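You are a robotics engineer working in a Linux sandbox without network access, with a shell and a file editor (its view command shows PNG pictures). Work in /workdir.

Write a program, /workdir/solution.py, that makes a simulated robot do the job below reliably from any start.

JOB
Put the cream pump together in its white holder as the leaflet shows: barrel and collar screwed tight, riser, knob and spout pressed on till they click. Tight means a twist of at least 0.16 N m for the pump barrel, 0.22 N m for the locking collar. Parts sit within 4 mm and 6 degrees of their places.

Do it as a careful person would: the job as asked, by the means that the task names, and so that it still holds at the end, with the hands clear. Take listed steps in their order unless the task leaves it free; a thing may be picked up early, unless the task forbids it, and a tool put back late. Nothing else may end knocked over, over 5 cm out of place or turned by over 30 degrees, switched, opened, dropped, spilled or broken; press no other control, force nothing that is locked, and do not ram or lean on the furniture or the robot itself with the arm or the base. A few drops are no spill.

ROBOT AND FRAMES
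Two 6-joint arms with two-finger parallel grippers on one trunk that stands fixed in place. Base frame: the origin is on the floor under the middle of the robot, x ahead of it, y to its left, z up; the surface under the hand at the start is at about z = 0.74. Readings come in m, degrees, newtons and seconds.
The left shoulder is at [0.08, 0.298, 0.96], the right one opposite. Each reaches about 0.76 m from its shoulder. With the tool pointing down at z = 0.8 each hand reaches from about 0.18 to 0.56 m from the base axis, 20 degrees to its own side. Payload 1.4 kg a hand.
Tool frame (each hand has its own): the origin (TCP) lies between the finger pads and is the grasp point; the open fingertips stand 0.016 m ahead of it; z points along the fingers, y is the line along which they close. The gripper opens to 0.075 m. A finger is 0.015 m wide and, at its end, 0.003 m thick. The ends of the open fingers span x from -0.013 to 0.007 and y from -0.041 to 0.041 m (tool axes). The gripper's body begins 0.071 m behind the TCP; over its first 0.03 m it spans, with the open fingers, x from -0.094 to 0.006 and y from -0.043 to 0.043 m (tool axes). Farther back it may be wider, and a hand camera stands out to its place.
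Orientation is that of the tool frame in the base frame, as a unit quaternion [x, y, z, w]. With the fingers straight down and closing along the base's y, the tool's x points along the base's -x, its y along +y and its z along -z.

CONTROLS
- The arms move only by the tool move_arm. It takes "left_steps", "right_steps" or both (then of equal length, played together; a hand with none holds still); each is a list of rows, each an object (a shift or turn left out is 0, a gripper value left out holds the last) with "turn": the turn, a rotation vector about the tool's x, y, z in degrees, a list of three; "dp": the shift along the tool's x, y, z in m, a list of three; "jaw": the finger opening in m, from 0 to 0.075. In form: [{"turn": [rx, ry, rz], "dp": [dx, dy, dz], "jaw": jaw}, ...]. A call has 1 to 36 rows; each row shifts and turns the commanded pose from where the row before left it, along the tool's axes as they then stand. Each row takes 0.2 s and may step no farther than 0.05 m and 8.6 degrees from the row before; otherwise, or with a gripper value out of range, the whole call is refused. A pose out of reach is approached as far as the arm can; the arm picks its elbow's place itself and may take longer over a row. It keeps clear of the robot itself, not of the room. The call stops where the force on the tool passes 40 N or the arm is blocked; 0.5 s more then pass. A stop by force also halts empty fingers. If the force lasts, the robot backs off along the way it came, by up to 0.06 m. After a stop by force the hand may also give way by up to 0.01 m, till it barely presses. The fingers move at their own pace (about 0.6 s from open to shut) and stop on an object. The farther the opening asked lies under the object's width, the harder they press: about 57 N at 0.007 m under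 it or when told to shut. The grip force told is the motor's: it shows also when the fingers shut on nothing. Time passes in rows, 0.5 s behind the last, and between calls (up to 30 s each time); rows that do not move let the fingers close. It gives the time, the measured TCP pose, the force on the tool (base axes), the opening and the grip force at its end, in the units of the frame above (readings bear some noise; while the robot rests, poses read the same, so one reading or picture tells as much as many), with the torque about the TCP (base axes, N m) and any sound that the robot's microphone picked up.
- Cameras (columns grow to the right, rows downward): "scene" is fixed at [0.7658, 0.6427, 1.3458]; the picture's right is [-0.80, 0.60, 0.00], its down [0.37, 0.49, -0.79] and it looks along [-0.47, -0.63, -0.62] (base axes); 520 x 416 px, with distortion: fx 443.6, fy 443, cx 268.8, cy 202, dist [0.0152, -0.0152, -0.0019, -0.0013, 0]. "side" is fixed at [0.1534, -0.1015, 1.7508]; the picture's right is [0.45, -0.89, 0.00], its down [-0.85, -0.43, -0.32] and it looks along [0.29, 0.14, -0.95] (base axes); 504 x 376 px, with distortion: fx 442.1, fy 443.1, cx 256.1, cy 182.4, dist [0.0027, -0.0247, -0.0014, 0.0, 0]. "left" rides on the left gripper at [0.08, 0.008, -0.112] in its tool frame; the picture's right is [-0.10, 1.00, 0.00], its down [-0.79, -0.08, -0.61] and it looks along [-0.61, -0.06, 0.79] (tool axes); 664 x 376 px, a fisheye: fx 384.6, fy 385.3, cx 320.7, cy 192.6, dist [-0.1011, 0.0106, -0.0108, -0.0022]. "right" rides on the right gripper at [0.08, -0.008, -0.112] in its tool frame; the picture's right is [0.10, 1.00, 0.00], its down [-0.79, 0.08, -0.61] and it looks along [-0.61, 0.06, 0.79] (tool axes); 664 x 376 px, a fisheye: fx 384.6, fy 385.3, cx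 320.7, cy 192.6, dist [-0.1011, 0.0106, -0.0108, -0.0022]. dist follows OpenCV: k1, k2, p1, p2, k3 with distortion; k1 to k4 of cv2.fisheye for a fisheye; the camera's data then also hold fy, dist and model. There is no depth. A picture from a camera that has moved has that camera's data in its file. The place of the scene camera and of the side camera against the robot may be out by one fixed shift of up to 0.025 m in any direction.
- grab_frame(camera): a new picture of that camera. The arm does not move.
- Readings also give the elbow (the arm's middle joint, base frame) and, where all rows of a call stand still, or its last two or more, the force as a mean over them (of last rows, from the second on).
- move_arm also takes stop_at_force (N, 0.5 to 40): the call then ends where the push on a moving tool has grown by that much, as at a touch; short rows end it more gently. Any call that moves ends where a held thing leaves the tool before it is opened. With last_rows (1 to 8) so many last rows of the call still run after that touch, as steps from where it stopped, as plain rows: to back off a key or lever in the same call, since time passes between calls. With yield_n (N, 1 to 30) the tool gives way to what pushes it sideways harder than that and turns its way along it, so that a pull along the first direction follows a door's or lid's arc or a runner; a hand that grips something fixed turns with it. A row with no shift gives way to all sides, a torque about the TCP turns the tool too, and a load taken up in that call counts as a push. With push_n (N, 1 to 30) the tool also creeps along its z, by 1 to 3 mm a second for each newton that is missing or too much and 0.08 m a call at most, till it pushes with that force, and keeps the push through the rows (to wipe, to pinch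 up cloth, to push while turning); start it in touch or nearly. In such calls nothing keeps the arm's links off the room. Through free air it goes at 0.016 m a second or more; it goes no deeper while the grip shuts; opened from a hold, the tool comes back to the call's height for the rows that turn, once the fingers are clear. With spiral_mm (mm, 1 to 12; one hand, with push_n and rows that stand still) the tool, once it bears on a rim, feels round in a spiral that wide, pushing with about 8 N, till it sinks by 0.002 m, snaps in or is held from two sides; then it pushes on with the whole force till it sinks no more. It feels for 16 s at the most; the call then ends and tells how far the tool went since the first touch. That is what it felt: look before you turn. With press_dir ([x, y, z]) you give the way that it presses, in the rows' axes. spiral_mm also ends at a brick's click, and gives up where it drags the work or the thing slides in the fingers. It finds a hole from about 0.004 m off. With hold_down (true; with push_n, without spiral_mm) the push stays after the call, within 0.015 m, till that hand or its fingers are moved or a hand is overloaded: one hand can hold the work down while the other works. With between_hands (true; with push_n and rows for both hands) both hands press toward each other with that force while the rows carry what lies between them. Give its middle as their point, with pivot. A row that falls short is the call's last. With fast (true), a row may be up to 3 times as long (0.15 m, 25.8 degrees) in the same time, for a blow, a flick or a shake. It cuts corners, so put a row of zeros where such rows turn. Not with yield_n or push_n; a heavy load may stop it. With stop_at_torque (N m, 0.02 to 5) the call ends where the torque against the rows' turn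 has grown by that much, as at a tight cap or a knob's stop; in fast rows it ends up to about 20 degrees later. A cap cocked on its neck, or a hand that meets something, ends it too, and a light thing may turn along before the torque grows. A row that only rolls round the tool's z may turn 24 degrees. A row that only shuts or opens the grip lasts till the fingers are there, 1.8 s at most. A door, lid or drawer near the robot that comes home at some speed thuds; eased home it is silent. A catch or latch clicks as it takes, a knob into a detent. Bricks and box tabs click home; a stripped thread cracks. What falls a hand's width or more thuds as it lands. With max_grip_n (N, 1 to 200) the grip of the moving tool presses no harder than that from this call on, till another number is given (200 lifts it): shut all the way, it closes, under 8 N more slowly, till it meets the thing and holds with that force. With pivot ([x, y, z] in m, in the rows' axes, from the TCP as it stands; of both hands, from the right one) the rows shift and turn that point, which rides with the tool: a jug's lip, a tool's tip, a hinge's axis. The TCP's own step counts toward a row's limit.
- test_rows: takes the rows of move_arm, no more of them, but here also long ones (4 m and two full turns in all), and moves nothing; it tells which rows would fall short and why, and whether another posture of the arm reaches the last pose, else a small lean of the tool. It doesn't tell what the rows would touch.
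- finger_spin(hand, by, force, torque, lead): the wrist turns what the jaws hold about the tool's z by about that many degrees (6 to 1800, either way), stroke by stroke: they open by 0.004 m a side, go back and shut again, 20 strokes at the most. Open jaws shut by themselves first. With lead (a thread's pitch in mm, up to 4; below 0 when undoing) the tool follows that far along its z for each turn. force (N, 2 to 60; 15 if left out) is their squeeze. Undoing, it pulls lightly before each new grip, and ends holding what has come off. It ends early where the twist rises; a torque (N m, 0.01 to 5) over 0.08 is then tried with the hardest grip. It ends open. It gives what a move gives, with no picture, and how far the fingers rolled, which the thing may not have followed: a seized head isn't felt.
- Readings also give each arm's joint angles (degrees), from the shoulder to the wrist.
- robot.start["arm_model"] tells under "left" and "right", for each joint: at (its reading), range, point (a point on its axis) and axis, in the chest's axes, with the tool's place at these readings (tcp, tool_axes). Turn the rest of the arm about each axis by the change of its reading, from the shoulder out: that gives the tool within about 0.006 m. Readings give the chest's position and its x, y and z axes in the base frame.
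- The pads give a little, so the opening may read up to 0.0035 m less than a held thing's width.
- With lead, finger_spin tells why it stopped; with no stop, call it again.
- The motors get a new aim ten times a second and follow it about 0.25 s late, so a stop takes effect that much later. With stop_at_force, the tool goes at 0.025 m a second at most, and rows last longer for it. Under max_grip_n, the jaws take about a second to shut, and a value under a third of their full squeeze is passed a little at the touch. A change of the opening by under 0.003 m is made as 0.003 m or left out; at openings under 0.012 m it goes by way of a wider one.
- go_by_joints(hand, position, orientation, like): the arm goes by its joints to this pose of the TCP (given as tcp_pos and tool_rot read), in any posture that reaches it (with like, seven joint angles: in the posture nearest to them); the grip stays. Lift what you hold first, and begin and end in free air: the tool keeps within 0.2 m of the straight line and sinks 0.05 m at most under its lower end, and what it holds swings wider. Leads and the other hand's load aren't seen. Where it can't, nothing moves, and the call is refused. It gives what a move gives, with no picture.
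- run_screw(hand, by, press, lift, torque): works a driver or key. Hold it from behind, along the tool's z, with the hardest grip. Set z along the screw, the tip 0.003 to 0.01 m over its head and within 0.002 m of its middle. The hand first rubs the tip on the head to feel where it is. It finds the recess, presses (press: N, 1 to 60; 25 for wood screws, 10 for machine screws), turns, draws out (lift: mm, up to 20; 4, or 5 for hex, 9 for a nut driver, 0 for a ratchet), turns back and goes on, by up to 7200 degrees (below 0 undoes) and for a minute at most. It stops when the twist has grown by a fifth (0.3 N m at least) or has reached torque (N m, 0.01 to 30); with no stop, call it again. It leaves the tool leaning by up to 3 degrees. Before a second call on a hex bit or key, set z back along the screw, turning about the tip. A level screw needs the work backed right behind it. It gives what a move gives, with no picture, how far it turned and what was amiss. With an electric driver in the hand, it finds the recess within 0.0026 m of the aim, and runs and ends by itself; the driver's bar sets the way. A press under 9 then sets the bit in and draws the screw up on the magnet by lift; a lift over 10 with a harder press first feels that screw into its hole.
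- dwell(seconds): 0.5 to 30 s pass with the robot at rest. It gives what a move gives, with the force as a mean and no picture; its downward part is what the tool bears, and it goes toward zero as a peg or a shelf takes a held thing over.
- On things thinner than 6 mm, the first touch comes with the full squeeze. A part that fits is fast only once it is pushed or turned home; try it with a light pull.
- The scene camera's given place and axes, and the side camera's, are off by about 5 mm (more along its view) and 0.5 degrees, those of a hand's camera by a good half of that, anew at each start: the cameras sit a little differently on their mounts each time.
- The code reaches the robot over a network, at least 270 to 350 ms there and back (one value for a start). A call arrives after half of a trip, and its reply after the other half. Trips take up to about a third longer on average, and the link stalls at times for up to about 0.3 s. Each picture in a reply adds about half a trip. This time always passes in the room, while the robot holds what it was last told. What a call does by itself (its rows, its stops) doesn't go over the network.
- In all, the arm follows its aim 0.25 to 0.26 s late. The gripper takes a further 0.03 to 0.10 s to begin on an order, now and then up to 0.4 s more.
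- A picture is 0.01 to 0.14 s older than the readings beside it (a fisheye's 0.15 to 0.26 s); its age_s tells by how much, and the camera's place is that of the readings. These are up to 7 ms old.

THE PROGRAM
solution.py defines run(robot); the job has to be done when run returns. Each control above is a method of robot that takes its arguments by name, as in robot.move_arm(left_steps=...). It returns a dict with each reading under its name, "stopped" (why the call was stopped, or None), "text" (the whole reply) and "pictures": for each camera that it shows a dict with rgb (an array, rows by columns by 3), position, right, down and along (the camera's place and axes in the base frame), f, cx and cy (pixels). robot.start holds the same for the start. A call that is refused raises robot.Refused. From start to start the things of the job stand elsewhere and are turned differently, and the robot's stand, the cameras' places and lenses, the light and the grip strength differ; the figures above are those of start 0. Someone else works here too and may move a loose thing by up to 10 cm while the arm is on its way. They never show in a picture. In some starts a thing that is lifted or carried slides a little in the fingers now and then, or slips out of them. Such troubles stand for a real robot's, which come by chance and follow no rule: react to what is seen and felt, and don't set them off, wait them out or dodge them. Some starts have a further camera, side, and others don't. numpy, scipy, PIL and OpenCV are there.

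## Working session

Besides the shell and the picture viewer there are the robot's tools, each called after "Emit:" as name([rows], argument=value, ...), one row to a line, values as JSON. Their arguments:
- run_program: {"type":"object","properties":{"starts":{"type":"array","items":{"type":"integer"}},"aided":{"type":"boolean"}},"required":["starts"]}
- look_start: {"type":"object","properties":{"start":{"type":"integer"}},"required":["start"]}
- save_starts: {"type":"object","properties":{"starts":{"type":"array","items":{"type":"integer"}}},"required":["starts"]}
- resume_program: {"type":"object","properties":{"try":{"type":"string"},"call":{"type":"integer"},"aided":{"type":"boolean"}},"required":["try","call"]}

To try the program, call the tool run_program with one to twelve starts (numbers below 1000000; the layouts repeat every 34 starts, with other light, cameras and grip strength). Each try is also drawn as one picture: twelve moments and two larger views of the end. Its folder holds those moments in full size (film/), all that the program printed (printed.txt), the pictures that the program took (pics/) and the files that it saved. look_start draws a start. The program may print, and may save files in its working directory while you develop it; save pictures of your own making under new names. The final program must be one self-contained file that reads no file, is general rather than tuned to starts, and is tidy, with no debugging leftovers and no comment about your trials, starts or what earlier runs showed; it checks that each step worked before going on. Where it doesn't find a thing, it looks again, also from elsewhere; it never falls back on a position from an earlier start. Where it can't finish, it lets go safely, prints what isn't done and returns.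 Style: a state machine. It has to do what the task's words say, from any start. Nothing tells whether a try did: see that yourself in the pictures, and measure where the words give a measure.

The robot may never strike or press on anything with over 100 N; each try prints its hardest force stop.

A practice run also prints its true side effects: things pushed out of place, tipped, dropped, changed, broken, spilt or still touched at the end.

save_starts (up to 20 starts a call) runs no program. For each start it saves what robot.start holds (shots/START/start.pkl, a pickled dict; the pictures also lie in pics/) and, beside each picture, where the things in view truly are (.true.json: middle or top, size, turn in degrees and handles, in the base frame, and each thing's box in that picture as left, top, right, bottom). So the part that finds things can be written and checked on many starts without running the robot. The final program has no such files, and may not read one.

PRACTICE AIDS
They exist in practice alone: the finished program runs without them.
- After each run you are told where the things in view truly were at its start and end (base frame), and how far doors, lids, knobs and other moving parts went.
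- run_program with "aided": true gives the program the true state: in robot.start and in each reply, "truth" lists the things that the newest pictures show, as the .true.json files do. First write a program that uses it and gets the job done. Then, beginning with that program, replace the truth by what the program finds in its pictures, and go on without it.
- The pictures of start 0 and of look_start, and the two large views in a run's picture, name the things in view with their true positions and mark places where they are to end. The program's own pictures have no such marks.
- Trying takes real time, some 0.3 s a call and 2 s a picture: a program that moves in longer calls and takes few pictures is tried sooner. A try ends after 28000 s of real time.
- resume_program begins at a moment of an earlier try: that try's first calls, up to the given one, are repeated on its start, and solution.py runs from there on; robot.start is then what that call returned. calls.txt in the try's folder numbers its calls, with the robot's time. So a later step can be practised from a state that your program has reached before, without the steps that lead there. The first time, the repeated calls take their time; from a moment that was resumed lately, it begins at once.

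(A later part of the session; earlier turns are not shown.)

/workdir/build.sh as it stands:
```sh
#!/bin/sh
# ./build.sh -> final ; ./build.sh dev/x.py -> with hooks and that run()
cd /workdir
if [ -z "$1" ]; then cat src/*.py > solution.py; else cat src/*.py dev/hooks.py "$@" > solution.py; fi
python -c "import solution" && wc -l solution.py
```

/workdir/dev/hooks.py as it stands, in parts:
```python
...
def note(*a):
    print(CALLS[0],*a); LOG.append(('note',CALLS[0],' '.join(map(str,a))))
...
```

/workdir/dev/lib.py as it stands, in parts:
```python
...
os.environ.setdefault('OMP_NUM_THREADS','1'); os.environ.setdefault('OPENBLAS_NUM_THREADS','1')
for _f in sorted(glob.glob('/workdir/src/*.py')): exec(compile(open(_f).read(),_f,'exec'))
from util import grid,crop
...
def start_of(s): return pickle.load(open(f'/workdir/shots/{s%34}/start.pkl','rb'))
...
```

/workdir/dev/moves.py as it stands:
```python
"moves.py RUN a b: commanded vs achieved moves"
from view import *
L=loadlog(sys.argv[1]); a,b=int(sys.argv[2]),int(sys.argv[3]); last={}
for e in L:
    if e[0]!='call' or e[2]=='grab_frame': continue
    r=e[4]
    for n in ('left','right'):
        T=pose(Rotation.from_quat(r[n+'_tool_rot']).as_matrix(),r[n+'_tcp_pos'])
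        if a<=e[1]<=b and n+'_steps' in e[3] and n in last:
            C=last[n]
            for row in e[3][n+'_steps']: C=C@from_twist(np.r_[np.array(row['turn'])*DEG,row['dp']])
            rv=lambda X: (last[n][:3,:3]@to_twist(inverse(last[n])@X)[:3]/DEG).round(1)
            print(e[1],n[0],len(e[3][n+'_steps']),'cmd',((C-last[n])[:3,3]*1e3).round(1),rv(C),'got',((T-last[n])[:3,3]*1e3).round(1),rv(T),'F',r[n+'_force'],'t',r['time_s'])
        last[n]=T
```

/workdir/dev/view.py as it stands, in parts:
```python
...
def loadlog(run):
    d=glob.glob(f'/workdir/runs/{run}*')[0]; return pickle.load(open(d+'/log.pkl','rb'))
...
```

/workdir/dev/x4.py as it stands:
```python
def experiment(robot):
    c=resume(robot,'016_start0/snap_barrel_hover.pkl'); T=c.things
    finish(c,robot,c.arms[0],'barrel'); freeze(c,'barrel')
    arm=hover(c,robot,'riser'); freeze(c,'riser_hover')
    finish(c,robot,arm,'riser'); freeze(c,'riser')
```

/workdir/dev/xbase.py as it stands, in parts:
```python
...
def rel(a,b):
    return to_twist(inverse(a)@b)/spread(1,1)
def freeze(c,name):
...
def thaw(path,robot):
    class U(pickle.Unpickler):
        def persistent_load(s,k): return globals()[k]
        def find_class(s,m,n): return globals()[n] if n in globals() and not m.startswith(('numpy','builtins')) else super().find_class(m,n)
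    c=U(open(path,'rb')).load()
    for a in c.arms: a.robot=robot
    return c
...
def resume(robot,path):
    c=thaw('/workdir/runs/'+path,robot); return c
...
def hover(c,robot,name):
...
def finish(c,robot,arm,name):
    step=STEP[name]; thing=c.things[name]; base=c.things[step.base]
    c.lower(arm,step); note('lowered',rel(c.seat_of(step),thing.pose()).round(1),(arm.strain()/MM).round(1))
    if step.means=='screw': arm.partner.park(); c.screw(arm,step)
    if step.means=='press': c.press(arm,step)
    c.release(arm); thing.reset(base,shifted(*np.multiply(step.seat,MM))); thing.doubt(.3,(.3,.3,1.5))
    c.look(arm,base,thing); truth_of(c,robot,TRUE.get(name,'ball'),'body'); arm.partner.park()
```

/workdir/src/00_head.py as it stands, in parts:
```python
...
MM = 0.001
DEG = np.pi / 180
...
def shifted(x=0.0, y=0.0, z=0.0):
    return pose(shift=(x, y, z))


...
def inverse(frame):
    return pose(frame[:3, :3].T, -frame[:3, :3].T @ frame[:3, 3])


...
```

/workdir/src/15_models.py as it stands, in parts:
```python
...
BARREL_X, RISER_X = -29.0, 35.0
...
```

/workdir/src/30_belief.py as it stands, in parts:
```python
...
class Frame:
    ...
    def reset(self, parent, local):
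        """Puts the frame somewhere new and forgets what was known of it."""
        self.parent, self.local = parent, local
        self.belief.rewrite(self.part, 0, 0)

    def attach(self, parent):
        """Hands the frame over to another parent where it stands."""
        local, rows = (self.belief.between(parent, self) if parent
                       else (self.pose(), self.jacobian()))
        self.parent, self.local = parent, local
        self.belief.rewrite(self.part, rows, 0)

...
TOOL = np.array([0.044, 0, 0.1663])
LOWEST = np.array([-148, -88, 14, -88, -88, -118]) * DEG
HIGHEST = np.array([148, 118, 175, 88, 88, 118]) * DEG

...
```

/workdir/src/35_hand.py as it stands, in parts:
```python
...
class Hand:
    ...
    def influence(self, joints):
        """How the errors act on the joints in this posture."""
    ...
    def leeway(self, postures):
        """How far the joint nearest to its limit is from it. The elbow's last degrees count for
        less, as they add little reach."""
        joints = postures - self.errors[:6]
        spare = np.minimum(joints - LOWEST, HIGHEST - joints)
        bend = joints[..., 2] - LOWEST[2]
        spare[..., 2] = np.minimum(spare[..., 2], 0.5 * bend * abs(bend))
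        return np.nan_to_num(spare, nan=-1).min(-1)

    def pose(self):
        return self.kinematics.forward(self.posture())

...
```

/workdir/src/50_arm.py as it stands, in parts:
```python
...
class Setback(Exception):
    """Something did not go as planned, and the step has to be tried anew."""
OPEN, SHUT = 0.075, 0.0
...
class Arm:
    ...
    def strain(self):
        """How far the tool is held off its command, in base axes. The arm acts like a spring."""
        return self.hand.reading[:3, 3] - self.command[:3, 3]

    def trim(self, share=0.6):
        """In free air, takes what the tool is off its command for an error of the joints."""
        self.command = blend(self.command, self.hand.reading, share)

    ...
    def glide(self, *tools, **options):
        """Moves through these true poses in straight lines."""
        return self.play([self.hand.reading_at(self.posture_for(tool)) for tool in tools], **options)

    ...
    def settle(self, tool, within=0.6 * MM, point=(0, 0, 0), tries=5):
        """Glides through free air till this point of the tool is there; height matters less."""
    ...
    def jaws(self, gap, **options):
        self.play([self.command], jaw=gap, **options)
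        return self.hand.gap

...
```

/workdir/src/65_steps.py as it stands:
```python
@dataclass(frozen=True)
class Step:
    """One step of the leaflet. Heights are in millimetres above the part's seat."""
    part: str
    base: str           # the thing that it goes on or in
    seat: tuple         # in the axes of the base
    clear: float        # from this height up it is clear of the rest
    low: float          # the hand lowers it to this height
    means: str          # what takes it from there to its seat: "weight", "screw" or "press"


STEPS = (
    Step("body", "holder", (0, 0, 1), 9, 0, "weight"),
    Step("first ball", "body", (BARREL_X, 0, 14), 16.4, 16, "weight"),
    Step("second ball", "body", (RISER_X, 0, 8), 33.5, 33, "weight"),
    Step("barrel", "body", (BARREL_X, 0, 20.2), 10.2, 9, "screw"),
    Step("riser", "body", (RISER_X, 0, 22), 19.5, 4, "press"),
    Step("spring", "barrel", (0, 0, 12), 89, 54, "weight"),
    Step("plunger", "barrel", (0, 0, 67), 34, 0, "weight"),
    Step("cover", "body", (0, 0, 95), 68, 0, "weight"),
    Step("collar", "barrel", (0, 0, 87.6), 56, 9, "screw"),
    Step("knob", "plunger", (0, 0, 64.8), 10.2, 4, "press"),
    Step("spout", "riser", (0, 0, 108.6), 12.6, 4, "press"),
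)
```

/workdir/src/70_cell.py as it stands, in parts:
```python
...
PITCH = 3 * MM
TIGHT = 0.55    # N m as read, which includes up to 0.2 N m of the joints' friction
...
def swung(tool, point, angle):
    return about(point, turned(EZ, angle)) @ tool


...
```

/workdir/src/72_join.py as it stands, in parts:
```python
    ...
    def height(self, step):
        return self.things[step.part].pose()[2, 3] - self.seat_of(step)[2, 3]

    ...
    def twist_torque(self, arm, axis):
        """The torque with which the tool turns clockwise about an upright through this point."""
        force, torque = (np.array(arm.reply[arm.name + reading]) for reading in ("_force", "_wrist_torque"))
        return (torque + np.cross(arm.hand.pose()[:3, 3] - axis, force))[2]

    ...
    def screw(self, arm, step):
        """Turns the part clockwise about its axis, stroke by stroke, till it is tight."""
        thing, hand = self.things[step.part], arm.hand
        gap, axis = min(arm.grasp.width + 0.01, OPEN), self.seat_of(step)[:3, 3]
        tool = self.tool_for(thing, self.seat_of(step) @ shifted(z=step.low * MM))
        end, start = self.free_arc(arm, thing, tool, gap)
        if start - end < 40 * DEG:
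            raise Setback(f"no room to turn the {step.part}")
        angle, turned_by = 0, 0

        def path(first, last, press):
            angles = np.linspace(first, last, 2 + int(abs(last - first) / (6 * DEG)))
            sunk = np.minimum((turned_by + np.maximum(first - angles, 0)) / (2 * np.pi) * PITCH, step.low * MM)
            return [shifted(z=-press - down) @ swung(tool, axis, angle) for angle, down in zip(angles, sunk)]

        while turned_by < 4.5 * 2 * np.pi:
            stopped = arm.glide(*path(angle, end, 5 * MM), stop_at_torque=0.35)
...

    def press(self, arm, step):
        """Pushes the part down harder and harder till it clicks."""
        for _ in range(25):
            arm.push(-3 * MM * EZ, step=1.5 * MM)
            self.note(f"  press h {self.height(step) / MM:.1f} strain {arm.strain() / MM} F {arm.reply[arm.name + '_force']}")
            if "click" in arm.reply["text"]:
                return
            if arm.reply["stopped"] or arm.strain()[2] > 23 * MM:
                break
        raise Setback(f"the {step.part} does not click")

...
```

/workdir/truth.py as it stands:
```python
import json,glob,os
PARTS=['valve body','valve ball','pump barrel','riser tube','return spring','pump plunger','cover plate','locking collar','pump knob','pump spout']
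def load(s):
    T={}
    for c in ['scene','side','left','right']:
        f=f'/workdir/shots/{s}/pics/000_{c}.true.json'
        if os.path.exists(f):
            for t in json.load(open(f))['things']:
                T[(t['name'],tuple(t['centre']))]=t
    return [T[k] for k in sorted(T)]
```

```bash
cd /workdir/dev && python - <<'E'
s=open('lib.py').read()
s=s.replace("for _f in sorted(glob.glob('/workdir/src/*.py')): exec(compile(open(_f).read(),_f,'exec'))","open('/workdir/tmp/all.py','w').write(''.join(open(_f).read() for _f in sorted(glob.glob('/workdir/src/*.py')))); exec(compile(open('/workdir/tmp/all.py').read(),'/workdir/tmp/all.py','exec'))")
open('lib.py','w').write(s)
E
python moves.py 022 1 18
```

```text
2 r 16 cmd [-154.1 -253.4  195.7] [-37.9  -8.3 -12.6] got [-153.2 -251.2  195.7] [-37.3  -7.8 -12.6] F [1.6, 1.1, 0.9] t 271.2
3 l 20 cmd [ 1.5  1.6 -6. ] [   5.1   -5.3 -109.8] got [ 5.8  0.6 -1.9] [   6.4   -6.7 -109.4] F [8.7, -3.1, 5.2] t 276.4
4 l 1 cmd [0.9 1.2 4.7] [-0.  -0.   0.2] got [1.6 1.4 1.2] [-0.1  0.   0.4] F [10.4, -4.0, 2.9] t 277.5
5 l 1 cmd [0. 0. 0.] [0. 0. 0.] got [-2.4  0.4 -1.7] [ 0.1  0.5 -0.2] F [5.6, -2.9, 0.1] t 278.8
6 l 36 cmd [-1.1 -3.6  0.4] [   9.8   -7.4 -150.6] got [-2.3 -4.6  4.1] [   9.3   -7.6 -151.2] F [-8.7, 6.4, -2.0] t 286.9
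7 l 1 cmd [ 0.   0.1 -0.2] [-0.3  0.3  5.9] got [-0.6 -0.1 -0.4] [-0.4  0.1  5.6] F [5.4, -2.3, 0.2] t 287.9
8 l 1 cmd [ 0.3  0.5 -3.1] [0.1 0.5 0.4] got [ 3.4 -1.3 -3.5] [-0.3 -0.1  0.6] F [-7.9, 5.7, -0.9] t 289.0
9 l 1 cmd [-1.8  1.2 -1. ] [0.3 0.6 0.1] got [ 1.3 -0.1 -0.9] [-0.1  0.2  0.2] F [3.9, -3.1, -0.3] t 290.1
10 l 1 cmd [0. 0. 0.] [0. 0. 0.] got [-0.4  0.  -0.5] [ 0.1 -0.1  0.2] F [7.7, -5.5, 2.7] t 291.9
11 l 36 cmd [-1.4  4.6 -7.2] [ -8.9   8.7 150.4] got [ 1.6  8.8 -3.6] [ -9.7   7.5 151. ] F [-5.5, 5.9, 2.7] t 300.3
12 l 1 cmd [ 0.  -0.  -0.3] [ 0.4 -0.2 -6. ] got [ 1.9 -0.3  0.8] [ 0.5 -0.6 -6.1] F [-1.8, 4.0, 4.4] t 301.4
13 l 1 cmd [-0.1  0.1  5. ] [-0.   0.   0.6] got [-0.5  0.1  0.9] [-0.1 -0.2 -0. ] F [5.0, -0.8, 1.6] t 302.4
14 l 1 cmd [0. 0. 0.] [0. 0. 0.] got [ 1.5 -0.2  1.7] [ 0.  -0.4  0. ] F [-0.5, 0.5, 1.5] t 304.1
15 l 36 cmd [-1.1 -3.6  0.4] [  12.6   -6.2 -150.9] got [-11.5  -3.7  -3.6] [   9.3   -5.3 -151.1] F [-7.1, 6.0, -1.4] t 312.1
16 l 1 cmd [ 0.   0.1 -0.2] [-0.2  0.3  5.9] got [ 1.4 -1.4  1.6] [-0.6 -0.2  5.8] F [-7.3, 6.6, -1.1] t 313.1
17 l 1 cmd [ 1.  -0.7  0.1] [-0.1 -0.   0. ] got [ 2.9 -1.6  0.3] [-0.2 -0.5 -0.1] F [-8.2, 6.7, -0.8] t 314.2
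18 l 1 cmd [-0.7  0.3 -0.1] [0.  0.3 0.1] got [ 6.2 -4.4  0.5] [-0.9 -1.   0.3] F [-8.9, 7.4, -3.8] t 315.2
```

```bash
cd /workdir/dev && cat > t21.py <<'E'
from view import *
L=loadlog(sys.argv[1]); n=sys.argv[4] if len(sys.argv)>4 else 'left'
for e in L:
    if e[0]=='call' and e[2]!='grab_frame' and int(sys.argv[2])<=e[1]<=int(sys.argv[3]): r=e[4]; print(e[1],r[n+'_joint angles'],r[n+'_tcp_pos'],r[n+'_wrist_torque'],r[n+'_finger_gap'])
E
python t21.py 022 1 18; python - <<'E'
from view import *
L=loadlog('022'); print([e for e in L if e[0]=='call'][14][4]['text'])
E
```

```text
1 [33.0, 45.0, 0.0, 69.9, 41.9, 89.8, 3.4] [0.4845, 0.02, 0.8602] [0.05, 0.05, 0.02] 0.04
2 [33.1, 45.1, 0.0, 69.7, 42.0, 89.9, 3.4] [0.4847, 0.0198, 0.8598] [0.02, -0.04, -0.01] 0.0398
3 [31.5, 62.1, 0.0, 37.1, 82.2, 71.4, -109.2] [0.4905, 0.0204, 0.8579] [-0.03, 0.19, 0.09] 0.0393
4 [31.2, 62.4, 0.0, 36.4, 82.5, 71.2, -109.1] [0.4921, 0.0218, 0.8591] [0.17, 0.06, 0.08] 0.0393
5 [31.3, 62.4, 0.0, 36.8, 82.7, 71.2, -109.2] [0.4897, 0.0222, 0.8574] [0.06, -0.05, 0.07] 0.0513
6 [34.8, 60.5, 0.0, 39.5, 80.1, 108.4, 104.5] [0.4874, 0.0176, 0.8615] [-0.03, -0.05, -0.06] 0.0513
7 [34.9, 61.7, 0.0, 37.3, 82.8, 108.0, 110.4] [0.4868, 0.0175, 0.8611] [0.07, 0.01, -0.04] 0.0513
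8 [34.6, 63.2, 0.0, 35.2, 83.3, 107.7, 110.8] [0.4902, 0.0162, 0.8576] [-0.05, -0.12, -0.01] 0.0513
9 [34.5, 63.5, 0.0, 34.7, 83.3, 107.5, 110.8] [0.4915, 0.0161, 0.8567] [-0.07, -0.2, -0.07] 0.0513
10 [34.6, 63.4, 0.0, 35.1, 83.2, 107.6, 111.2] [0.4911, 0.0161, 0.8562] [-0.01, 0.01, -0.04] 0.0398
11 [30.9, 60.8, 0.0, 40.9, 78.2, 71.0, -102.8] [0.4927, 0.0249, 0.8526] [-0.01, 0.03, 0.12] 0.0398
12 [31.0, 63.0, 0.0, 36.5, 82.2, 71.8, -109.2] [0.4946, 0.0246, 0.8534] [-0.07, 0.04, 0.12] 0.0396
13 [31.0, 62.6, 0.0, 37.0, 81.9, 71.8, -109.1] [0.4941, 0.0247, 0.8543] [-0.08, -0.02, 0.05] 0.0396
14 [31.0, 63.0, 0.0, 35.9, 82.4, 72.0, -109.1] [0.4956, 0.0245, 0.856] [-0.02, -0.04, 0.0] 0.0515
15 [34.7, 61.0, 0.0, 40.5, 80.0, 108.3, 104.9] [0.4841, 0.0208, 0.8524] [-0.09, 0.04, -0.06] 0.0517
16 [34.7, 62.5, 0.0, 37.3, 83.0, 107.8, 111.0] [0.4855, 0.0194, 0.854] [0.01, -0.06, -0.04] 0.0517
17 [34.7, 63.3, 0.0, 35.7, 83.4, 107.8, 110.9] [0.4884, 0.0178, 0.8543] [-0.12, -0.22, 0.02] 0.0515
18 [34.7, 64.6, 0.0, 33.1, 83.4, 107.7, 111.2] [0.4946, 0.0134, 0.8548] [-0.25, -0.42, -0.03] 0.0515
time_s: 312.1
left_tcp_pos: [0.4841, 0.0208, 0.8524]
left_tool_rot: [-0.566, 0.809, 0.067, 0.145]
left_force: [-7.1, 6.0, -1.4]
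left_wrist_torque: [-0.09, 0.04, -0.06]
left_finger_gap: 0.0517
left_finger_force: 0.1
left_joint angles: [34.7, 61.0, 0.0, 40.5, 80.0, 108.3, 104.9]
left_elbow: [0.266, 0.1569, 1.0879]
right_tcp_pos: [0.3161, -0.3429, 1.0067]
right_tool_rot: [0.117, 0.977, -0.015, 0.178]
right_force: [-0.8, 0.0, -0.9]
right_wrist_torque: [0.01, 0.0, 0.02]
right_finger_gap: 0.075
right_finger_force: 0.0
right_joint angles: [-9.6, -11.8, 0.0, 109.0, 62.2, 90.8, 3.9]
right_elbow: [0.0261, -0.294, 1.2181]
left joints allow a turn about the tool's z of: [10.0, -10.0]
chest position: [0.0001, 0.0, 0.96]
chest axes: [[1.0, 0.0, 0.0], [0.0, 1.0, 0.0], [0.0, 0.0, 1.0]]
```

View /workdir/runs/022_start0/film.png

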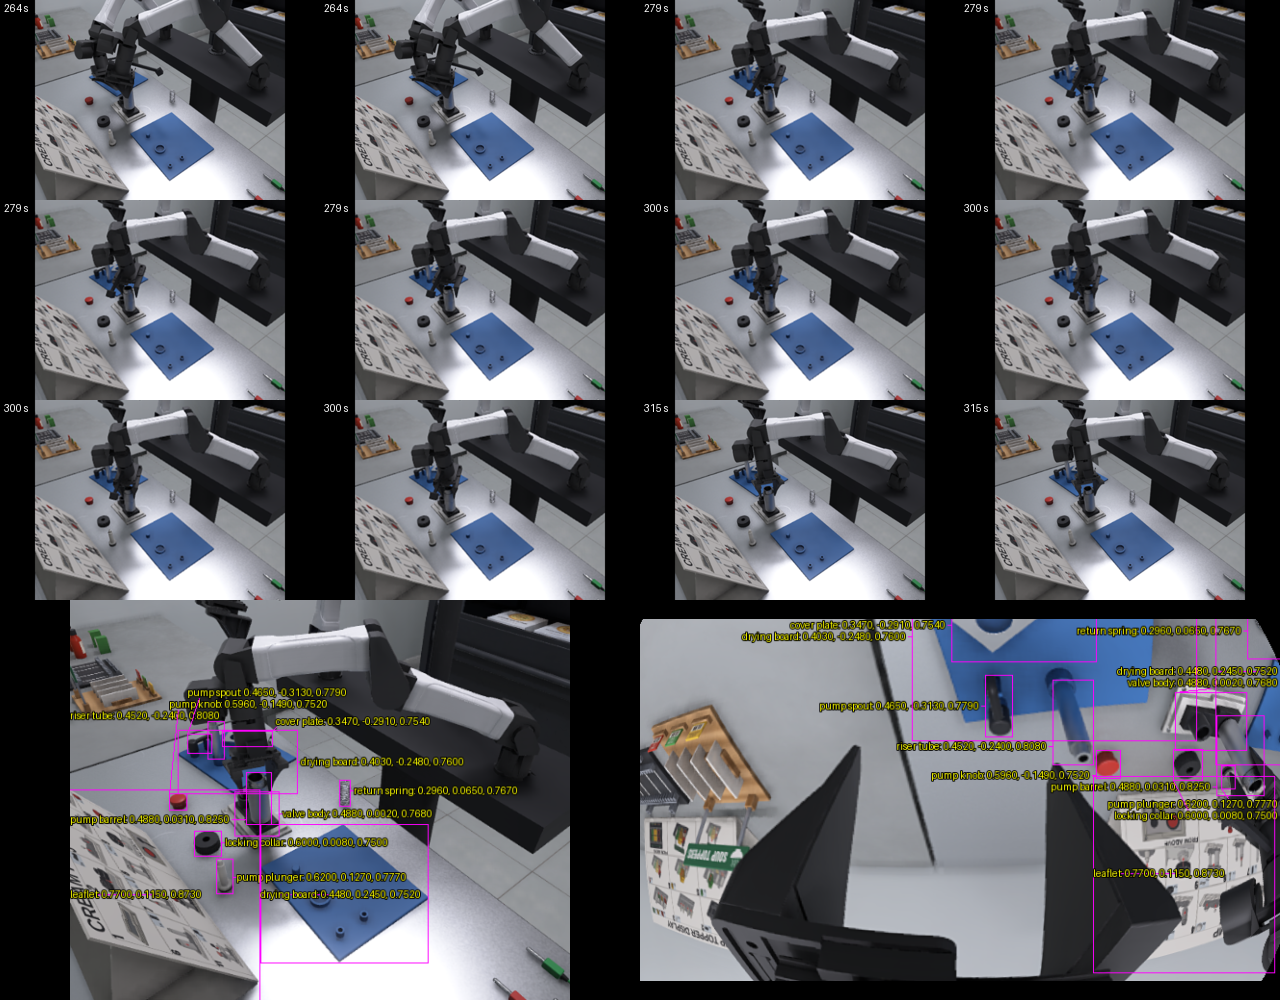

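```bash
cd /workdir/dev && python - <<'E'
from lib import *
exec(open('/workdir/dev/hooks.py').read()); exec(open('/workdir/dev/xbase.py').read())
c=thaw('/workdir/runs/016_start0/snap_barrel_hover.pkl',None)
for h in c.world.hands.values():
    print(h.errors/DEG)
h=c.world.hands['left']; q=np.array([-34.7,64.6,33.1,83.4,17.7,111.2])*DEG
print(h.influence(q)@h.errors/DEG)
print(start_of(0)['arm_model']['left'])
from view import loadlog
import glob
for d in sorted(glob.glob('/workdir/runs/0*')):
    try: L=pickle.load(open(d+'/log.pkl','rb'))
    except Exception: continue
    J=[]
    for e in L:
        r=e['r'] if isinstance(e,dict) and 'r' in e else e[4] if isinstance(e,tuple) and e[0]=='call' else {}
        if 'left_joint angles' in r: J.append(r['left_joint angles']+r['right_joint angles'])
    if J: J=np.array(J); print(d[-10:],J[:,[4,11]].max(0),J[:,[4,11]].min(0))
E
```

```text
[-0.    1.05  0.44  3.25  0.12  0.55  0.76  1.15  3.33  3.86  0.17  0.06 -0.05 -0.05 -0.    0.05]
[-0.    0.43 -0.99  3.35 -0.6  -3.17  0.84  2.14  6.18  5.74 -0.13  0.01 -0.07 -0.07 -0.24 -0.04]
[0.17 1.38 0.41 3.2  0.07 0.59]
{'at': [5.22, 17.41, 0.0, 89.2, 73.04, 90.15, 5.05], 'range': [[-148.0, 173.0], [-88.0, 118.0], [0.0, 0.0], [2.0, 175.0], [-88.0, 88.0], [2.0, 178.0], [-118.0, 118.0]], 'point': [[0.06, 0.3, -0.0409], [0.0799, 0.2982, 0.0], [0.0799, 0.2982, 0.0], [0.1586, 0.291, 0.2519], [0.4095, 0.268, 0.2394], [0.4493, 0.2644, 0.1656], [0.4101, 0.2681, 0.1301]], 'axis': [[0.0, 0.0, -1.0], [0.091, 0.9959, 0.0], [0.0, 0.0, 0.0], [0.091, 0.9959, 0.0], [0.091, 0.9959, 0.0], [0.9958, -0.091, 0.0061], [-0.0063, -0.002, 1.0]], 'slides': [False, False, False, False, False, False, False], 'tcp': [0.367, 0.2685, -0.0012], 'tool_axes': [[-1.0, 0.003, -0.0063], [0.003, 1.0, 0.002], [0.0063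, 0.002, -1.0]]}
004_start0 [80.4 81.4] [34.2 42.2]
04_start17 [81.  81.5] [39.6 42. ]
005_start0 [76.5 80.2] [-21.9 -30.2]
05_start24 [78.  82.7] [-30.3 -25.9]
006_start0 [68.2 70.9] [64.5 63.3]
007_start0 [79.9 80.1] [22.2 21.6]
008_start0 [79.9 80.1] [ -5.9 -53.5]
009_start0 [57.2 70.9] [53.1 -2.1]
010_start0 [80.  80.2] [ -4.  -16.2]
011_start0 [ 63.4 -16.2] [ 45.5 -16.4]
012_start0 [64.5 61.1] [ 25.3 -16.3]
014_start0 [ 53.2 -16.2] [ 42.5 -16.4]
015_start0 [77.5 60.9] [ 30.7 -16.3]
016_start0 [79.9 80.2] [-0.1 21.1]
017_start0 [49.5 23.5] [40.3 23.5]
018_start0 [79.6 63.1] [41.9 63. ]
019_start0 [81.6 25.4] [38.1 25.4]
020_start0 [73.4 63. ] [73.4 63. ]
021_start0 [81.8 63. ] [39.9 63. ]
022_start0 [83.4 62.2] [41.9 23.5]
```

```bash
cd /workdir && python - <<'E'
p='src/35_hand.py'; s=open(p).read()
s=s.replace('''        joints = postures - self.errors[:6]
        spare = np.minimum(joints - LOWEST, HIGHEST - joints)
        bend = joints[..., 2] - LOWEST[2]
''','''        offsets = self.errors[:6]
        spare = np.minimum(postures - np.maximum(offsets, 0) - LOWEST, HIGHEST - postures + np.minimum(offsets, 0))
        bend = postures[..., 2] - max(offsets[2], 0) - LOWEST[2]
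''')
open(p,'w').write(s)
p='src/30_belief.py'; s=open(p).read()
s=s.replace("[-148, -88, 14, -88, -88, -118]","[-148, -88, 14, -85, -85, -118]").replace("[148, 118, 175, 88, 88, 118]","[148, 118, 175, 85, 85, 118]")
open(p,'w').write(s)
E
./build.sh dev/xbase.py dev/x4.py
```

```text
1671 solution.py
```

Emit:
resume_program(try="016_start0", call=166, aided=true)

```text
start 0: the program ran to its end; ended at 402 s after 40 calls; force stops 0; side effects: pump barrel is still touched; picture: runs/023_start0/film.png
truly, at the start (base frame, m): valve body middle [0.329, 0.316, 0.767], turned -8.0 degrees; valve ball middle [0.53, 0.302, 0.755], turned 159.0 degrees; valve ball middle [0.406, 0.387, 0.747], turned 130.0 degrees; return spring middle [0.296, 0.065, 0.767], turned -22.0 degrees; pump plunger middle [0.62, 0.127, 0.777], turned 12.0 degrees; cover plate middle [0.347, -0.291, 0.754], turned 133.0 degrees; pump barrel middle [0.465, 0.327, 0.798], turned -75.0 degrees; riser tube middle [0.452, -0.24, 0.808], turned -81.0 degrees; locking collar middle [0.6, 0.008, 0.75], turned -3.0 degrees; pump knob middle [0.596, -0.149, 0.752], turned 122.0 degrees; pump spout middle [0.465, -0.313, 0.779], turned -81.0 degrees; drying board middle [0.448, 0.245, 0.752], turned -90.0 degrees; drying board middle [0.403, -0.248, 0.76], turned -81.0 degrees; red plug middle [0.384, 0.558, 0.747], turned -90.0 degrees; green plug middle [0.3, 0.558, 0.747], turned -90.0 degrees; yellow price ticket middle [0.45, -0.729, 0.77], turned -90.0 degrees
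truly, at the end (base frame, m): valve body middle [0.482, 0.001, 0.776], turned -90.0 degrees; valve ball middle [0.483, -0.033, 0.77], turned 81.0 degrees; return spring middle [0.296, 0.065, 0.767], turned -22.0 degrees; pump plunger middle [0.62, 0.127, 0.777], turned 12.0 degrees; cover plate middle [0.347, -0.291, 0.754], turned 133.0 degrees; pump barrel middle [0.466, 0.03, 0.823], turned -139.0 degrees; riser tube middle [0.452, -0.24, 0.808], turned -81.0 degrees; locking collar middle [0.6, 0.008, 0.75], turned -3.0 degrees; pump knob middle [0.596, -0.149, 0.752], turned 122.0 degrees; pump spout middle [0.465, -0.313, 0.779], turned -81.0 degrees; drying board middle [0.448, 0.245, 0.752], turned -90.0 degrees; leaflet middle [0.77, 0.115, 0.873], turned -86.0 degrees; drying board middle [0.403, -0.248, 0.76], turned -81.0 degrees
1 lowered [-0.4 -0.2  0.   0.2 -2.3  9. ] [-1.2  1.2  3. ]
3 turned 100 h 8.5 T 0.14 strain [ 1.78 -0.06  5.34]
10 turned 294 h 6.6 T 0.13 strain [3.5  1.1  3.58]
16 turned 488 h 5.9 T 0.10 strain [2.9  0.23 3.7 ]
21 turned 681 h 5.8 T 0.13 strain [ 2.   -0.63  5.41]
28 turned 876 h 3.3 T 0.18 strain [3.8  2.5  4.23]
35 turned 1070 h 1.7 T 0.21 strain [2.5  0.33 1.55]
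40   > move_arm stopped in row 20 (left hand): the held thing left the tool; the commanded pose is now the measured one stopped in row 20 (left hand): the held thing left the tool; the commanded pose is now the measured one
40 turned 1175 h 2.7 T 0.01 strain [0. 0. 0.]
40 Traceback (most recent call last):
  File "solution.py", line 1610, in run
    try: experiment(robot)
         ~~~~~~~~~~^^^^^^^
  File "solution.py", line 1669, in experiment
    finish(c,robot,c.arms[0],'barrel'); freeze(c,'barrel')
    ~~~~~~^^^^^^^^^^^^^^^^^^^^^^^^^^^^
  File "solution.py", line 1663, in finish
    if step.means=='screw': arm.partner.park(); c.screw(arm,step)
                                                ~~~~~~~^^^^^^^^^^
  File "solution.py", line 1488, in screw
    raise Setback(f"lost the {step.part}")
<run_path>.Setback: lost the barrel
```

```bash
cd /workdir && python - <<'E'
p='src/72_join.py'; s=open(p).read()
a=s.index('        angle, turned_by = 0, 0'); b=s.index('    def press(self')
s=s[:a]+'''        angle, turned_by, torque = 0, 0, 0

        def path(first, last, press=0):
            down = press + min(turned_by / (2 * np.pi) * PITCH, step.low * MM)
            angles = np.linspace(first, last, 2 + int(abs(last - first) / (7 * DEG)))[1:]
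            return [shifted(z=-down) @ swung(tool, axis, angle) for angle in angles]

        while torque < TIGHT:
            piece = 2.5 * DEG if torque > TIGHT / 2 else 16 * DEG
            if angle - piece < end:
                self.note(f"turned {turned_by / DEG:.0f} h {self.height(step) / MM:.1f} T {torque:.2f} strain {arm.strain() / MM}")
                arm.glide(*path(angle, angle))
                arm.jaws(gap)
                thing.attach(self.things[step.base])
                arm.glide(*path(angle, start))
                arm.trim()
                arm.settle(*path(start, start), 1 * MM, tries=2)
                arm.jaws(SHUT)
                thing.reset(hand, inverse(hand.pose()) @ thing.pose())
                angle = start
            if arm.glide(*path(angle, angle - piece, 5 * MM)) or turned_by > 4.5 * 2 * np.pi:
                raise Setback(f"the {step.part} does not get tight")
            angle, turned_by, torque = angle - piece, turned_by + piece, self.twist_torque(arm, axis)
            if torque > 0.2: self.note(f"    {turned_by / DEG:.0f} T {torque:.2f}")

'''+s[b:]
open(p,'w').write(s)
E
./build.sh dev/xbase.py dev/x4.py
```

```text
1662 solution.py
```

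Emit:
resume_program(try="016_start0", call=166, aided=true)

```text
start 0: the program ran to its end; ended at 534 s after 172 calls; force stops 1, the hardest at 42 N; side effects: pump riser is still touched; picture: runs/024_start0/film.png
truly, at the start (base frame, m): valve body middle [0.329, 0.316, 0.767], turned -8.0 degrees; valve ball middle [0.53, 0.302, 0.755], turned 159.0 degrees; valve ball middle [0.406, 0.387, 0.747], turned 130.0 degrees; return spring middle [0.296, 0.065, 0.767], turned -22.0 degrees; pump plunger middle [0.62, 0.127, 0.777], turned 12.0 degrees; cover plate middle [0.347, -0.291, 0.754], turned 133.0 degrees; pump barrel middle [0.465, 0.327, 0.798], turned -75.0 degrees; riser tube middle [0.452, -0.24, 0.808], turned -81.0 degrees; locking collar middle [0.6, 0.008, 0.75], turned -3.0 degrees; pump knob middle [0.596, -0.149, 0.752], turned 122.0 degrees; pump spout middle [0.465, -0.313, 0.779], turned -81.0 degrees; drying board middle [0.448, 0.245, 0.752], turned -90.0 degrees; drying board middle [0.403, -0.248, 0.76], turned -81.0 degrees; red plug middle [0.384, 0.558, 0.747], turned -90.0 degrees; green plug middle [0.3, 0.558, 0.747], turned -90.0 degrees; yellow price ticket middle [0.45, -0.729, 0.77], turned -90.0 degrees
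truly, at the end (base frame, m): valve body middle [0.489, 0.002, 0.768], turned -90.0 degrees; valve ball middle [0.489, -0.033, 0.763], turned 67.0 degrees; return spring middle [0.296, 0.065, 0.767], turned -22.0 degrees; pump plunger middle [0.62, 0.127, 0.777], turned 12.0 degrees; cover plate middle [0.347, -0.291, 0.754], turned 133.0 degrees; pump barrel middle [0.489, 0.031, 0.819], turned -140.0 degrees; riser tube middle [0.489, -0.033, 0.835], turned -76.0 degrees; locking collar middle [0.6, 0.008, 0.75], turned -3.0 degrees; pump knob middle [0.596, -0.149, 0.752], turned 122.0 degrees; pump spout middle [0.465, -0.313, 0.779], turned -81.0 degrees; drying board middle [0.448, 0.245, 0.752], turned -90.0 degrees; drying board middle [0.403, -0.248, 0.76], turned -81.0 degrees; leaflet middle [0.77, 0.115, 0.873], turned -86.0 degrees
, 10.5]
150   press h 2.5 strain [-0.25  0.1   7.55] F [-0.1, 0.3, 13.0]
151   > move_arm None heard: snap
151   press h 1.4 strain [-0.25 -0.4   9.45] F [1.7, 1.1, 16.1]
152   press h 0.3 strain [ 0.15 -0.7  11.45] F [-0.2, -0.4, 20.3]
153   press h -0.0 strain [-0.05 -0.5  14.15] F [-0.8, -1.5, 22.0]
154   press h -0.8 strain [ 0.05 -0.6  16.35] F [-4.8, -3.7, 24.1]
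155   press h -3.2 strain [-0.65 -0.8  16.95] F [-5.4, -3.2, 27.9]
156   press h -5.7 strain [-0.65 -0.4  17.45] F [-6.2, -4.0, 27.8]
157   press h -8.0 strain [-1.55 -1.1  18.05] F [-6.4, -4.0, 29.2]
158   press h -10.3 strain [-1.05 -1.1  18.85] F [-6.6, -3.9, 32.1]
159   press h -13.3 strain [-0.55 -0.3  18.85] F [-6.5, -4.5, 29.8]
160   press h -16.4 strain [ 0.15  0.   18.85] F [-6.9, -4.5, 29.7]
161   press h -19.1 strain [ 0.65  0.8  19.15] F [-7.0, -5.2, 30.1]
162   press h -21.6 strain [ 1.85  0.2  19.75] F [-7.7, -4.7, 29.1]
163   press h -23.9 strain [ 1.35  1.3  20.45] F [-5.6, -5.1, 30.9]
164   press h -27.4 strain [ 2.55  1.   19.95] F [-6.0, -5.1, 31.0]
165   press h -30.8 strain [ 3.15  1.3  19.65] F [-4.6, -3.7, 30.6]
166   press h -33.6 strain [ 2.95  2.4  19.85] F [-4.5, -4.7, 30.2]
167   press h -36.5 strain [ 4.05  3.   19.95] F [-6.0, -2.7, 27.1]
168   press h -39.3 strain [ 8.75  5.8  20.45] F [-4.7, -5.2, 28.2]
169   press h -43.2 strain [ 6.55  5.3  19.45] F [-2.7, -3.7, 29.2]
170   press h -44.5 strain [ 6.35  4.7  21.15] F [-1.9, -3.2, 31.5]
171   press h -45.7 strain [ 6.15  5.   22.95] F [-1.3, -2.5, 36.8]
172   > move_arm stopped in row 2 (right hand): the force on the tool passed its limit at 42 N (the readings are from after the stop); the commanded pose is now the measured one stops so far: 1, the hardest at 42 N | stopped in row 2 (right hand): the force on the tool passed its limit at 42 N (the readings are from after the stop); the commanded pose is now the measured one
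172   press h -34.9 strain [0. 0. 0.] F [-2.4, -2.7, 15.5]
172 Traceback (most recent call last):
  File "solution.py", line 1601, in run
    try: experiment(robot)
         ~~~~~~~~~~^^^^^^^
  File "solution.py", line 1662, in experiment
    finish(c,robot,arm,'riser'); freeze(c,'riser')
    ~~~~~~^^^^^^^^^^^^^^^^^^^^^
  File "solution.py", line 1655, in finish
    if step.means=='press': c.press(arm,step)
                            ~~~~~~~^^^^^^^^^^
  File "solution.py", line 1508, in press
    raise Setback(f"the {step.part} does not click")
<run_path>.Setback: the riser does not click
```

```bash
cd /workdir && head -36 runs/024_start0/printed.txt | cut -c1-150; cd dev; python - <<'E'
from view import *
L=loadlog('024'); r=[e for e in L if e[0]=='call' and e[1]==151][0][4]; print({k:v for k,v in r.items() if not k.startswith(('left','right','chest','truth','text'))})
E
```

```text
1 lowered [-0.3 -0.2 -0.   0.2 -2.1  9. ] [-1.2  1.1  3.1]
8 turned 96 h 8.7 T 0.15 strain [ 1.56 -0.6   5.54]
26 turned 288 h 9.0 T 0.12 strain [3.82 0.9  5.67]
43 turned 480 h 6.1 T 0.10 strain [ 2.72 -0.37  4.17]
59 turned 672 h 0.8 T 0.13 strain [2.82 0.37 1.87]
76 turned 864 h -0.3 T 0.12 strain [1.92 0.4  2.77]
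93 turned 1056 h -1.7 T 0.10 strain [2.72 0.23 4.47]
100     1072 T 0.24
101     1088 T 0.36
102     1091 T 0.33
104     1109 T 1.07
108     l ['0.81/35', '0.63/116'] [-28.61   0.02  19.53]
109    truth valve body [0.488, 0.001, 0.768] -90.0 0 [0.748, 0.789]
109    truth pump barrel [0.488, 0.03, 0.819] -141.0 0 [0.768, 0.869]
109 SNAP barrel
109 riser cost 1.5 right tilt 20 [ 0.  0. 94.] [32. 44. 67. 49.  0.  2.]
125     l ['0.68/48', '0.80/35'] [35.47  5.04 66.28]
126     r ['0.62/17', '0.68/83'] [33.61  3.73 67.02]
130     l ['0.65/41', '0.82/38'] [35.19  0.46 45.72]
131     r ['0.58/27', '0.67/83'] [35.48  1.45 44.78]
135     l ['0.65/41', '0.82/39'] [34.95 -0.06 45.4 ]
136     r ['0.56/30', '0.67/83'] [35.55 -0.22 44.69]
140     l ['0.63/40', '0.82/39'] [34.58  0.16 45.68]
141     r ['0.57/29', '0.67/83'] [34.86  0.57 44.57]
144    truth riser tube [0.487, -0.034, 0.854] -76.0 0 [0.794, 0.915]
144 SNAP riser_hover
148 lowered [ 0.2  0.1  0.  -0.4  1.1  4. ] [-0.4 -0.3  3.1]
149   press h 3.3 strain [-0.75  0.2   5.35] F [-0.5, -0.2, 10.5]
150   press h 2.5 strain [-0.25  0.1   7.55] F [-0.1, 0.3, 13.0]
151   > move_arm None heard: snap
151   press h 1.4 strain [-0.25 -0.4   9.45] F [1.7, 1.1, 16.1]
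152   press h 0.3 strain [ 0.15 -0.7  11.45] F [-0.2, -0.4, 20.3]
153   press h -0.0 strain [-0.05 -0.5  14.15] F [-0.8, -1.5, 22.0]
154   press h -0.8 strain [ 0.05 -0.6  16.35] F [-4.8, -3.7, 24.1]
155   press h -3.2 strain [-0.65 -0.8  16.95] F [-5.4, -3.2, 27.9]
156   press h -5.7 strain [-0.65 -0.4  17.45] F [-6.2, -4.0, 27.8]
{'stopped': None, 'time_s': 506.2, 'heard': 'snap'}
```

```bash
cd /workdir && python - <<'E'
p='src/72_join.py'; s=open(p).read()
s=s.replace('''            if "click" in arm.reply["text"]:
                return
            if arm.reply["stopped"] or arm.strain()[2] > 23 * MM:
''','''            if arm.reply.get("heard"):
                return
            if arm.reply["stopped"] or arm.strain()[2] > 19 * MM or self.height(step) < -9 * MM:
''')
s=s.replace("angle, turned_by, torque = 0, 0, 0","angle, turned_by, torque, careful = 0, 0, 0, 0")
s=s.replace("            piece = 2.5 * DEG if torque > TIGHT / 2 else 16 * DEG\n","            careful = 4 if torque > 0.23 else careful - 1\n            piece = 2.5 * DEG if careful > 0 else 16 * DEG\n")
open(p,'w').write(s)
p='src/65_steps.py'; s=open(p).read()
s=s.replace('(RISER_X, 0, 22), 19.5, 4,','(RISER_X, 0, 26.4), 15.1, 2,')
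s=s.replace('"body", (0, 0, 95), 68','"body", (0, 0, 95), 68')
open(p,'w').write(s)
E
cat > dev/x4.py <<'E'
def experiment(robot):
    c=resume(robot,'024_start0/snap_riser_hover.pkl'); T=c.things
    finish(c,robot,c.arms[1],'riser'); freeze(c,'riser')
    for n in ('spring','plunger'):
        arm=hover(c,robot,n); freeze(c,n+'_hover')
        finish(c,robot,arm,n); freeze(c,n)
E
./build.sh dev/xbase.py dev/x4.py
```

```text
1664 solution.py
```

Emit:
resume_program(try="024_start0", call=310, aided=true)

```text
start 0: the program ran to its end; ended at 598 s after 68 calls; force stops 0; side effects: pump barrel is still touched; pump spring is still touched; picture: runs/025_start0/film.png
truly, at the start (base frame, m): valve body middle [0.329, 0.316, 0.767], turned -8.0 degrees; valve ball middle [0.53, 0.302, 0.755], turned 159.0 degrees; valve ball middle [0.406, 0.387, 0.747], turned 130.0 degrees; return spring middle [0.296, 0.065, 0.767], turned -22.0 degrees; pump plunger middle [0.62, 0.127, 0.777], turned 12.0 degrees; cover plate middle [0.347, -0.291, 0.754], turned 133.0 degrees; pump barrel middle [0.465, 0.327, 0.798], turned -75.0 degrees; riser tube middle [0.452, -0.24, 0.808], turned -81.0 degrees; locking collar middle [0.6, 0.008, 0.75], turned -3.0 degrees; pump knob middle [0.596, -0.149, 0.752], turned 122.0 degrees; pump spout middle [0.465, -0.313, 0.779], turned -81.0 degrees; drying board middle [0.448, 0.245, 0.752], turned -90.0 degrees; drying board middle [0.403, -0.248, 0.76], turned -81.0 degrees; red plug middle [0.384, 0.558, 0.747], turned -90.0 degrees; green plug middle [0.3, 0.558, 0.747], turned -90.0 degrees; yellow price ticket middle [0.45, -0.729, 0.77], turned -90.0 degrees
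truly, at the end (base frame, m): valve body middle [0.488, 0.001, 0.768], turned -90.0 degrees; valve ball middle [0.487, -0.034, 0.763], turned 68.0 degrees; return spring middle [0.488, 0.028, 0.861], turned 57.0 degrees; pump plunger middle [0.62, 0.127, 0.777], turned 12.0 degrees; cover plate middle [0.347, -0.291, 0.754], turned 133.0 degrees; pump barrel middle [0.487, 0.03, 0.819], turned -140.0 degrees; riser tube middle [0.488, -0.034, 0.835], turned -76.0 degrees; locking collar middle [0.6, 0.008, 0.75], turned -3.0 degrees; pump knob middle [0.596, -0.149, 0.752], turned 122.0 degrees; pump spout middle [0.465, -0.313, 0.779], turned -81.0 degrees; drying board middle [0.403, -0.248, 0.76], turned -81.0 degrees; drying board middle [0.448, 0.245, 0.752], turned -90.0 degrees; leaflet middle [0.77, 0.115, 0.873], turned -86.0 degrees
4 lowered [ 0.1  0.1 -0.  -0.9  0.9 -0.2] [-0.3 -0.8  2.2]
5   press h -1.2 strain [-0.55  0.1   4.2 ] F [-1.7, -2.6, 8.6]
6   > move_arm None heard: snap
6   press h -2.3 strain [-0.45 -0.6   6.1 ] F [-1.4, -0.9, 11.5]
10     r ['0.65/16', '0.59/74'] [35.08  0.07 26.62]
11    truth valve body [0.488, 0.001, 0.768] -90.0 0 [0.748, 0.789]
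11    truth riser tube [0.488, -0.034, 0.835] -76.0 0 [0.774, 0.895]
12 SNAP riser
12 spring cost 2.1 left tilt 30 [ 0.  0. 45.] [-33.  34.  85.  32.  -0.  -3.]
28     r ['0.44/82', '0.59/25'] [ -3.15  -2.42 129.35]
29     l ['0.49/63', '0.40/42'] [ -1.98  -3.32 129.81]
31     r ['0.44/65', '0.56/23'] [ -2.93  -2.59 104.56]
32     l ['0.60/72', '0.46/48'] [ -0.94   2.96 104.98]
38     r ['0.44/65', '0.55/23'] [ -2.13   1.08 109.14]
39     l ['0.59/71', '0.43/48'] [ -0.97   1.78 107.97]
45     r ['0.46/65', '0.48/24'] [ -1.47  -0.2  106.22]
46     l ['0.58/74', '0.40/48'] [ -1.44   0.45 106.05]
51    truth return spring [0.486, 0.029, 0.892] 57.0 2 [0.864, 0.92]
51 SNAP spring_hover
60   feel at [-0.  -0.6 -0.   1.1  0.3 61.9] strain [ 0.5 -0.4  4.9]
68   -> False [ 0.9 -0.4  0.   2.1 -0.3 61.6]
68 Traceback (most recent call last):
  File "solution.py", line 1602, in run
    try: experiment(robot)
         ~~~~~~~~~~^^^^^^^
  File "solution.py", line 1664, in experiment
    finish(c,robot,arm,n); freeze(c,n)
    ~~~~~~^^^^^^^^^^^^^^^
  File "solution.py", line 1654, in finish
    c.lower(arm,step); note('lowered',rel(c.seat_of(step),thing.pose()).round(1),(arm.strain()/MM).round(1))
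    ~~~~~~~^^^^^^^^^^
  File "solution.py", line 1436, in lower
    raise Setback(f"the {step.part} does not go in")
<run_path>.Setback: the spring does not go in
```

```bash
cd /workdir/dev && python - <<'E'
from view import *
L=loadlog('025')
print([(e[1],e[2][0],round(e[6],2),rel(e[4],e[5]).round(1)[[0,1,3,4,5]].tolist()) for e in L if e[0]=='fit' and e[3]=='spring' and 12<e[1]<33])
E
python view.py 025 13,13p,19,23,28,29,31,32 spring 0.11 2>&1 | tail -3; grep -n grab ../runs/025_start0/calls.txt | tail -14 | head -8
```

```text
[(14, 'l', np.float64(0.59), [0.3, 1.3, -1.4, 0.1, 1.7]), (16, 'l', np.float64(0.64), [0.3, 0.1, -0.2, 0.5, 0.2]), (19, 'l', np.float64(0.63), [-0.1, -0.0, -0.4, 0.3, -0.1]), (24, 'l', np.float64(0.65), [-0.4, -2.8, 7.1, -1.3, -2.1]), (28, 'r', np.float64(0.59), [0.6, 1.7, 1.4, 2.7, 8.9]), (29, 'l', np.float64(0.4), [-0.0, 2.5, -2.9, -0.1, -0.2]), (31, 'r', np.float64(0.56), [0.2, -0.8, -1.0, 5.3, -1.9]), (32, 'l', np.float64(0.46), [-0.7, -2.9, 4.4, -0.5, -1.6])]
    e=next(e for e in L if e[0]=='call' and e[1]==n); cam,p=next(iter(e[4]['pictures'].items()))
                                                                      ~~~~^^^^^^^^^^^^
KeyError: 'pictures'
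320:320 509.4 s grab_frame
321:321 510.3 s grab_frame
324:324 524.0 s grab_frame
326:326 525.9 s grab_frame
329:329 528.7 s grab_frame
334:334 534.1 s grab_frame
338:338 547.9 s grab_frame
339:339 548.7 s grab_frame
```

```bash
cd /workdir/dev && python view.py 025 14,19,24,24p,28,29,31,32 spring 0.11
```

```text
(no output)
```

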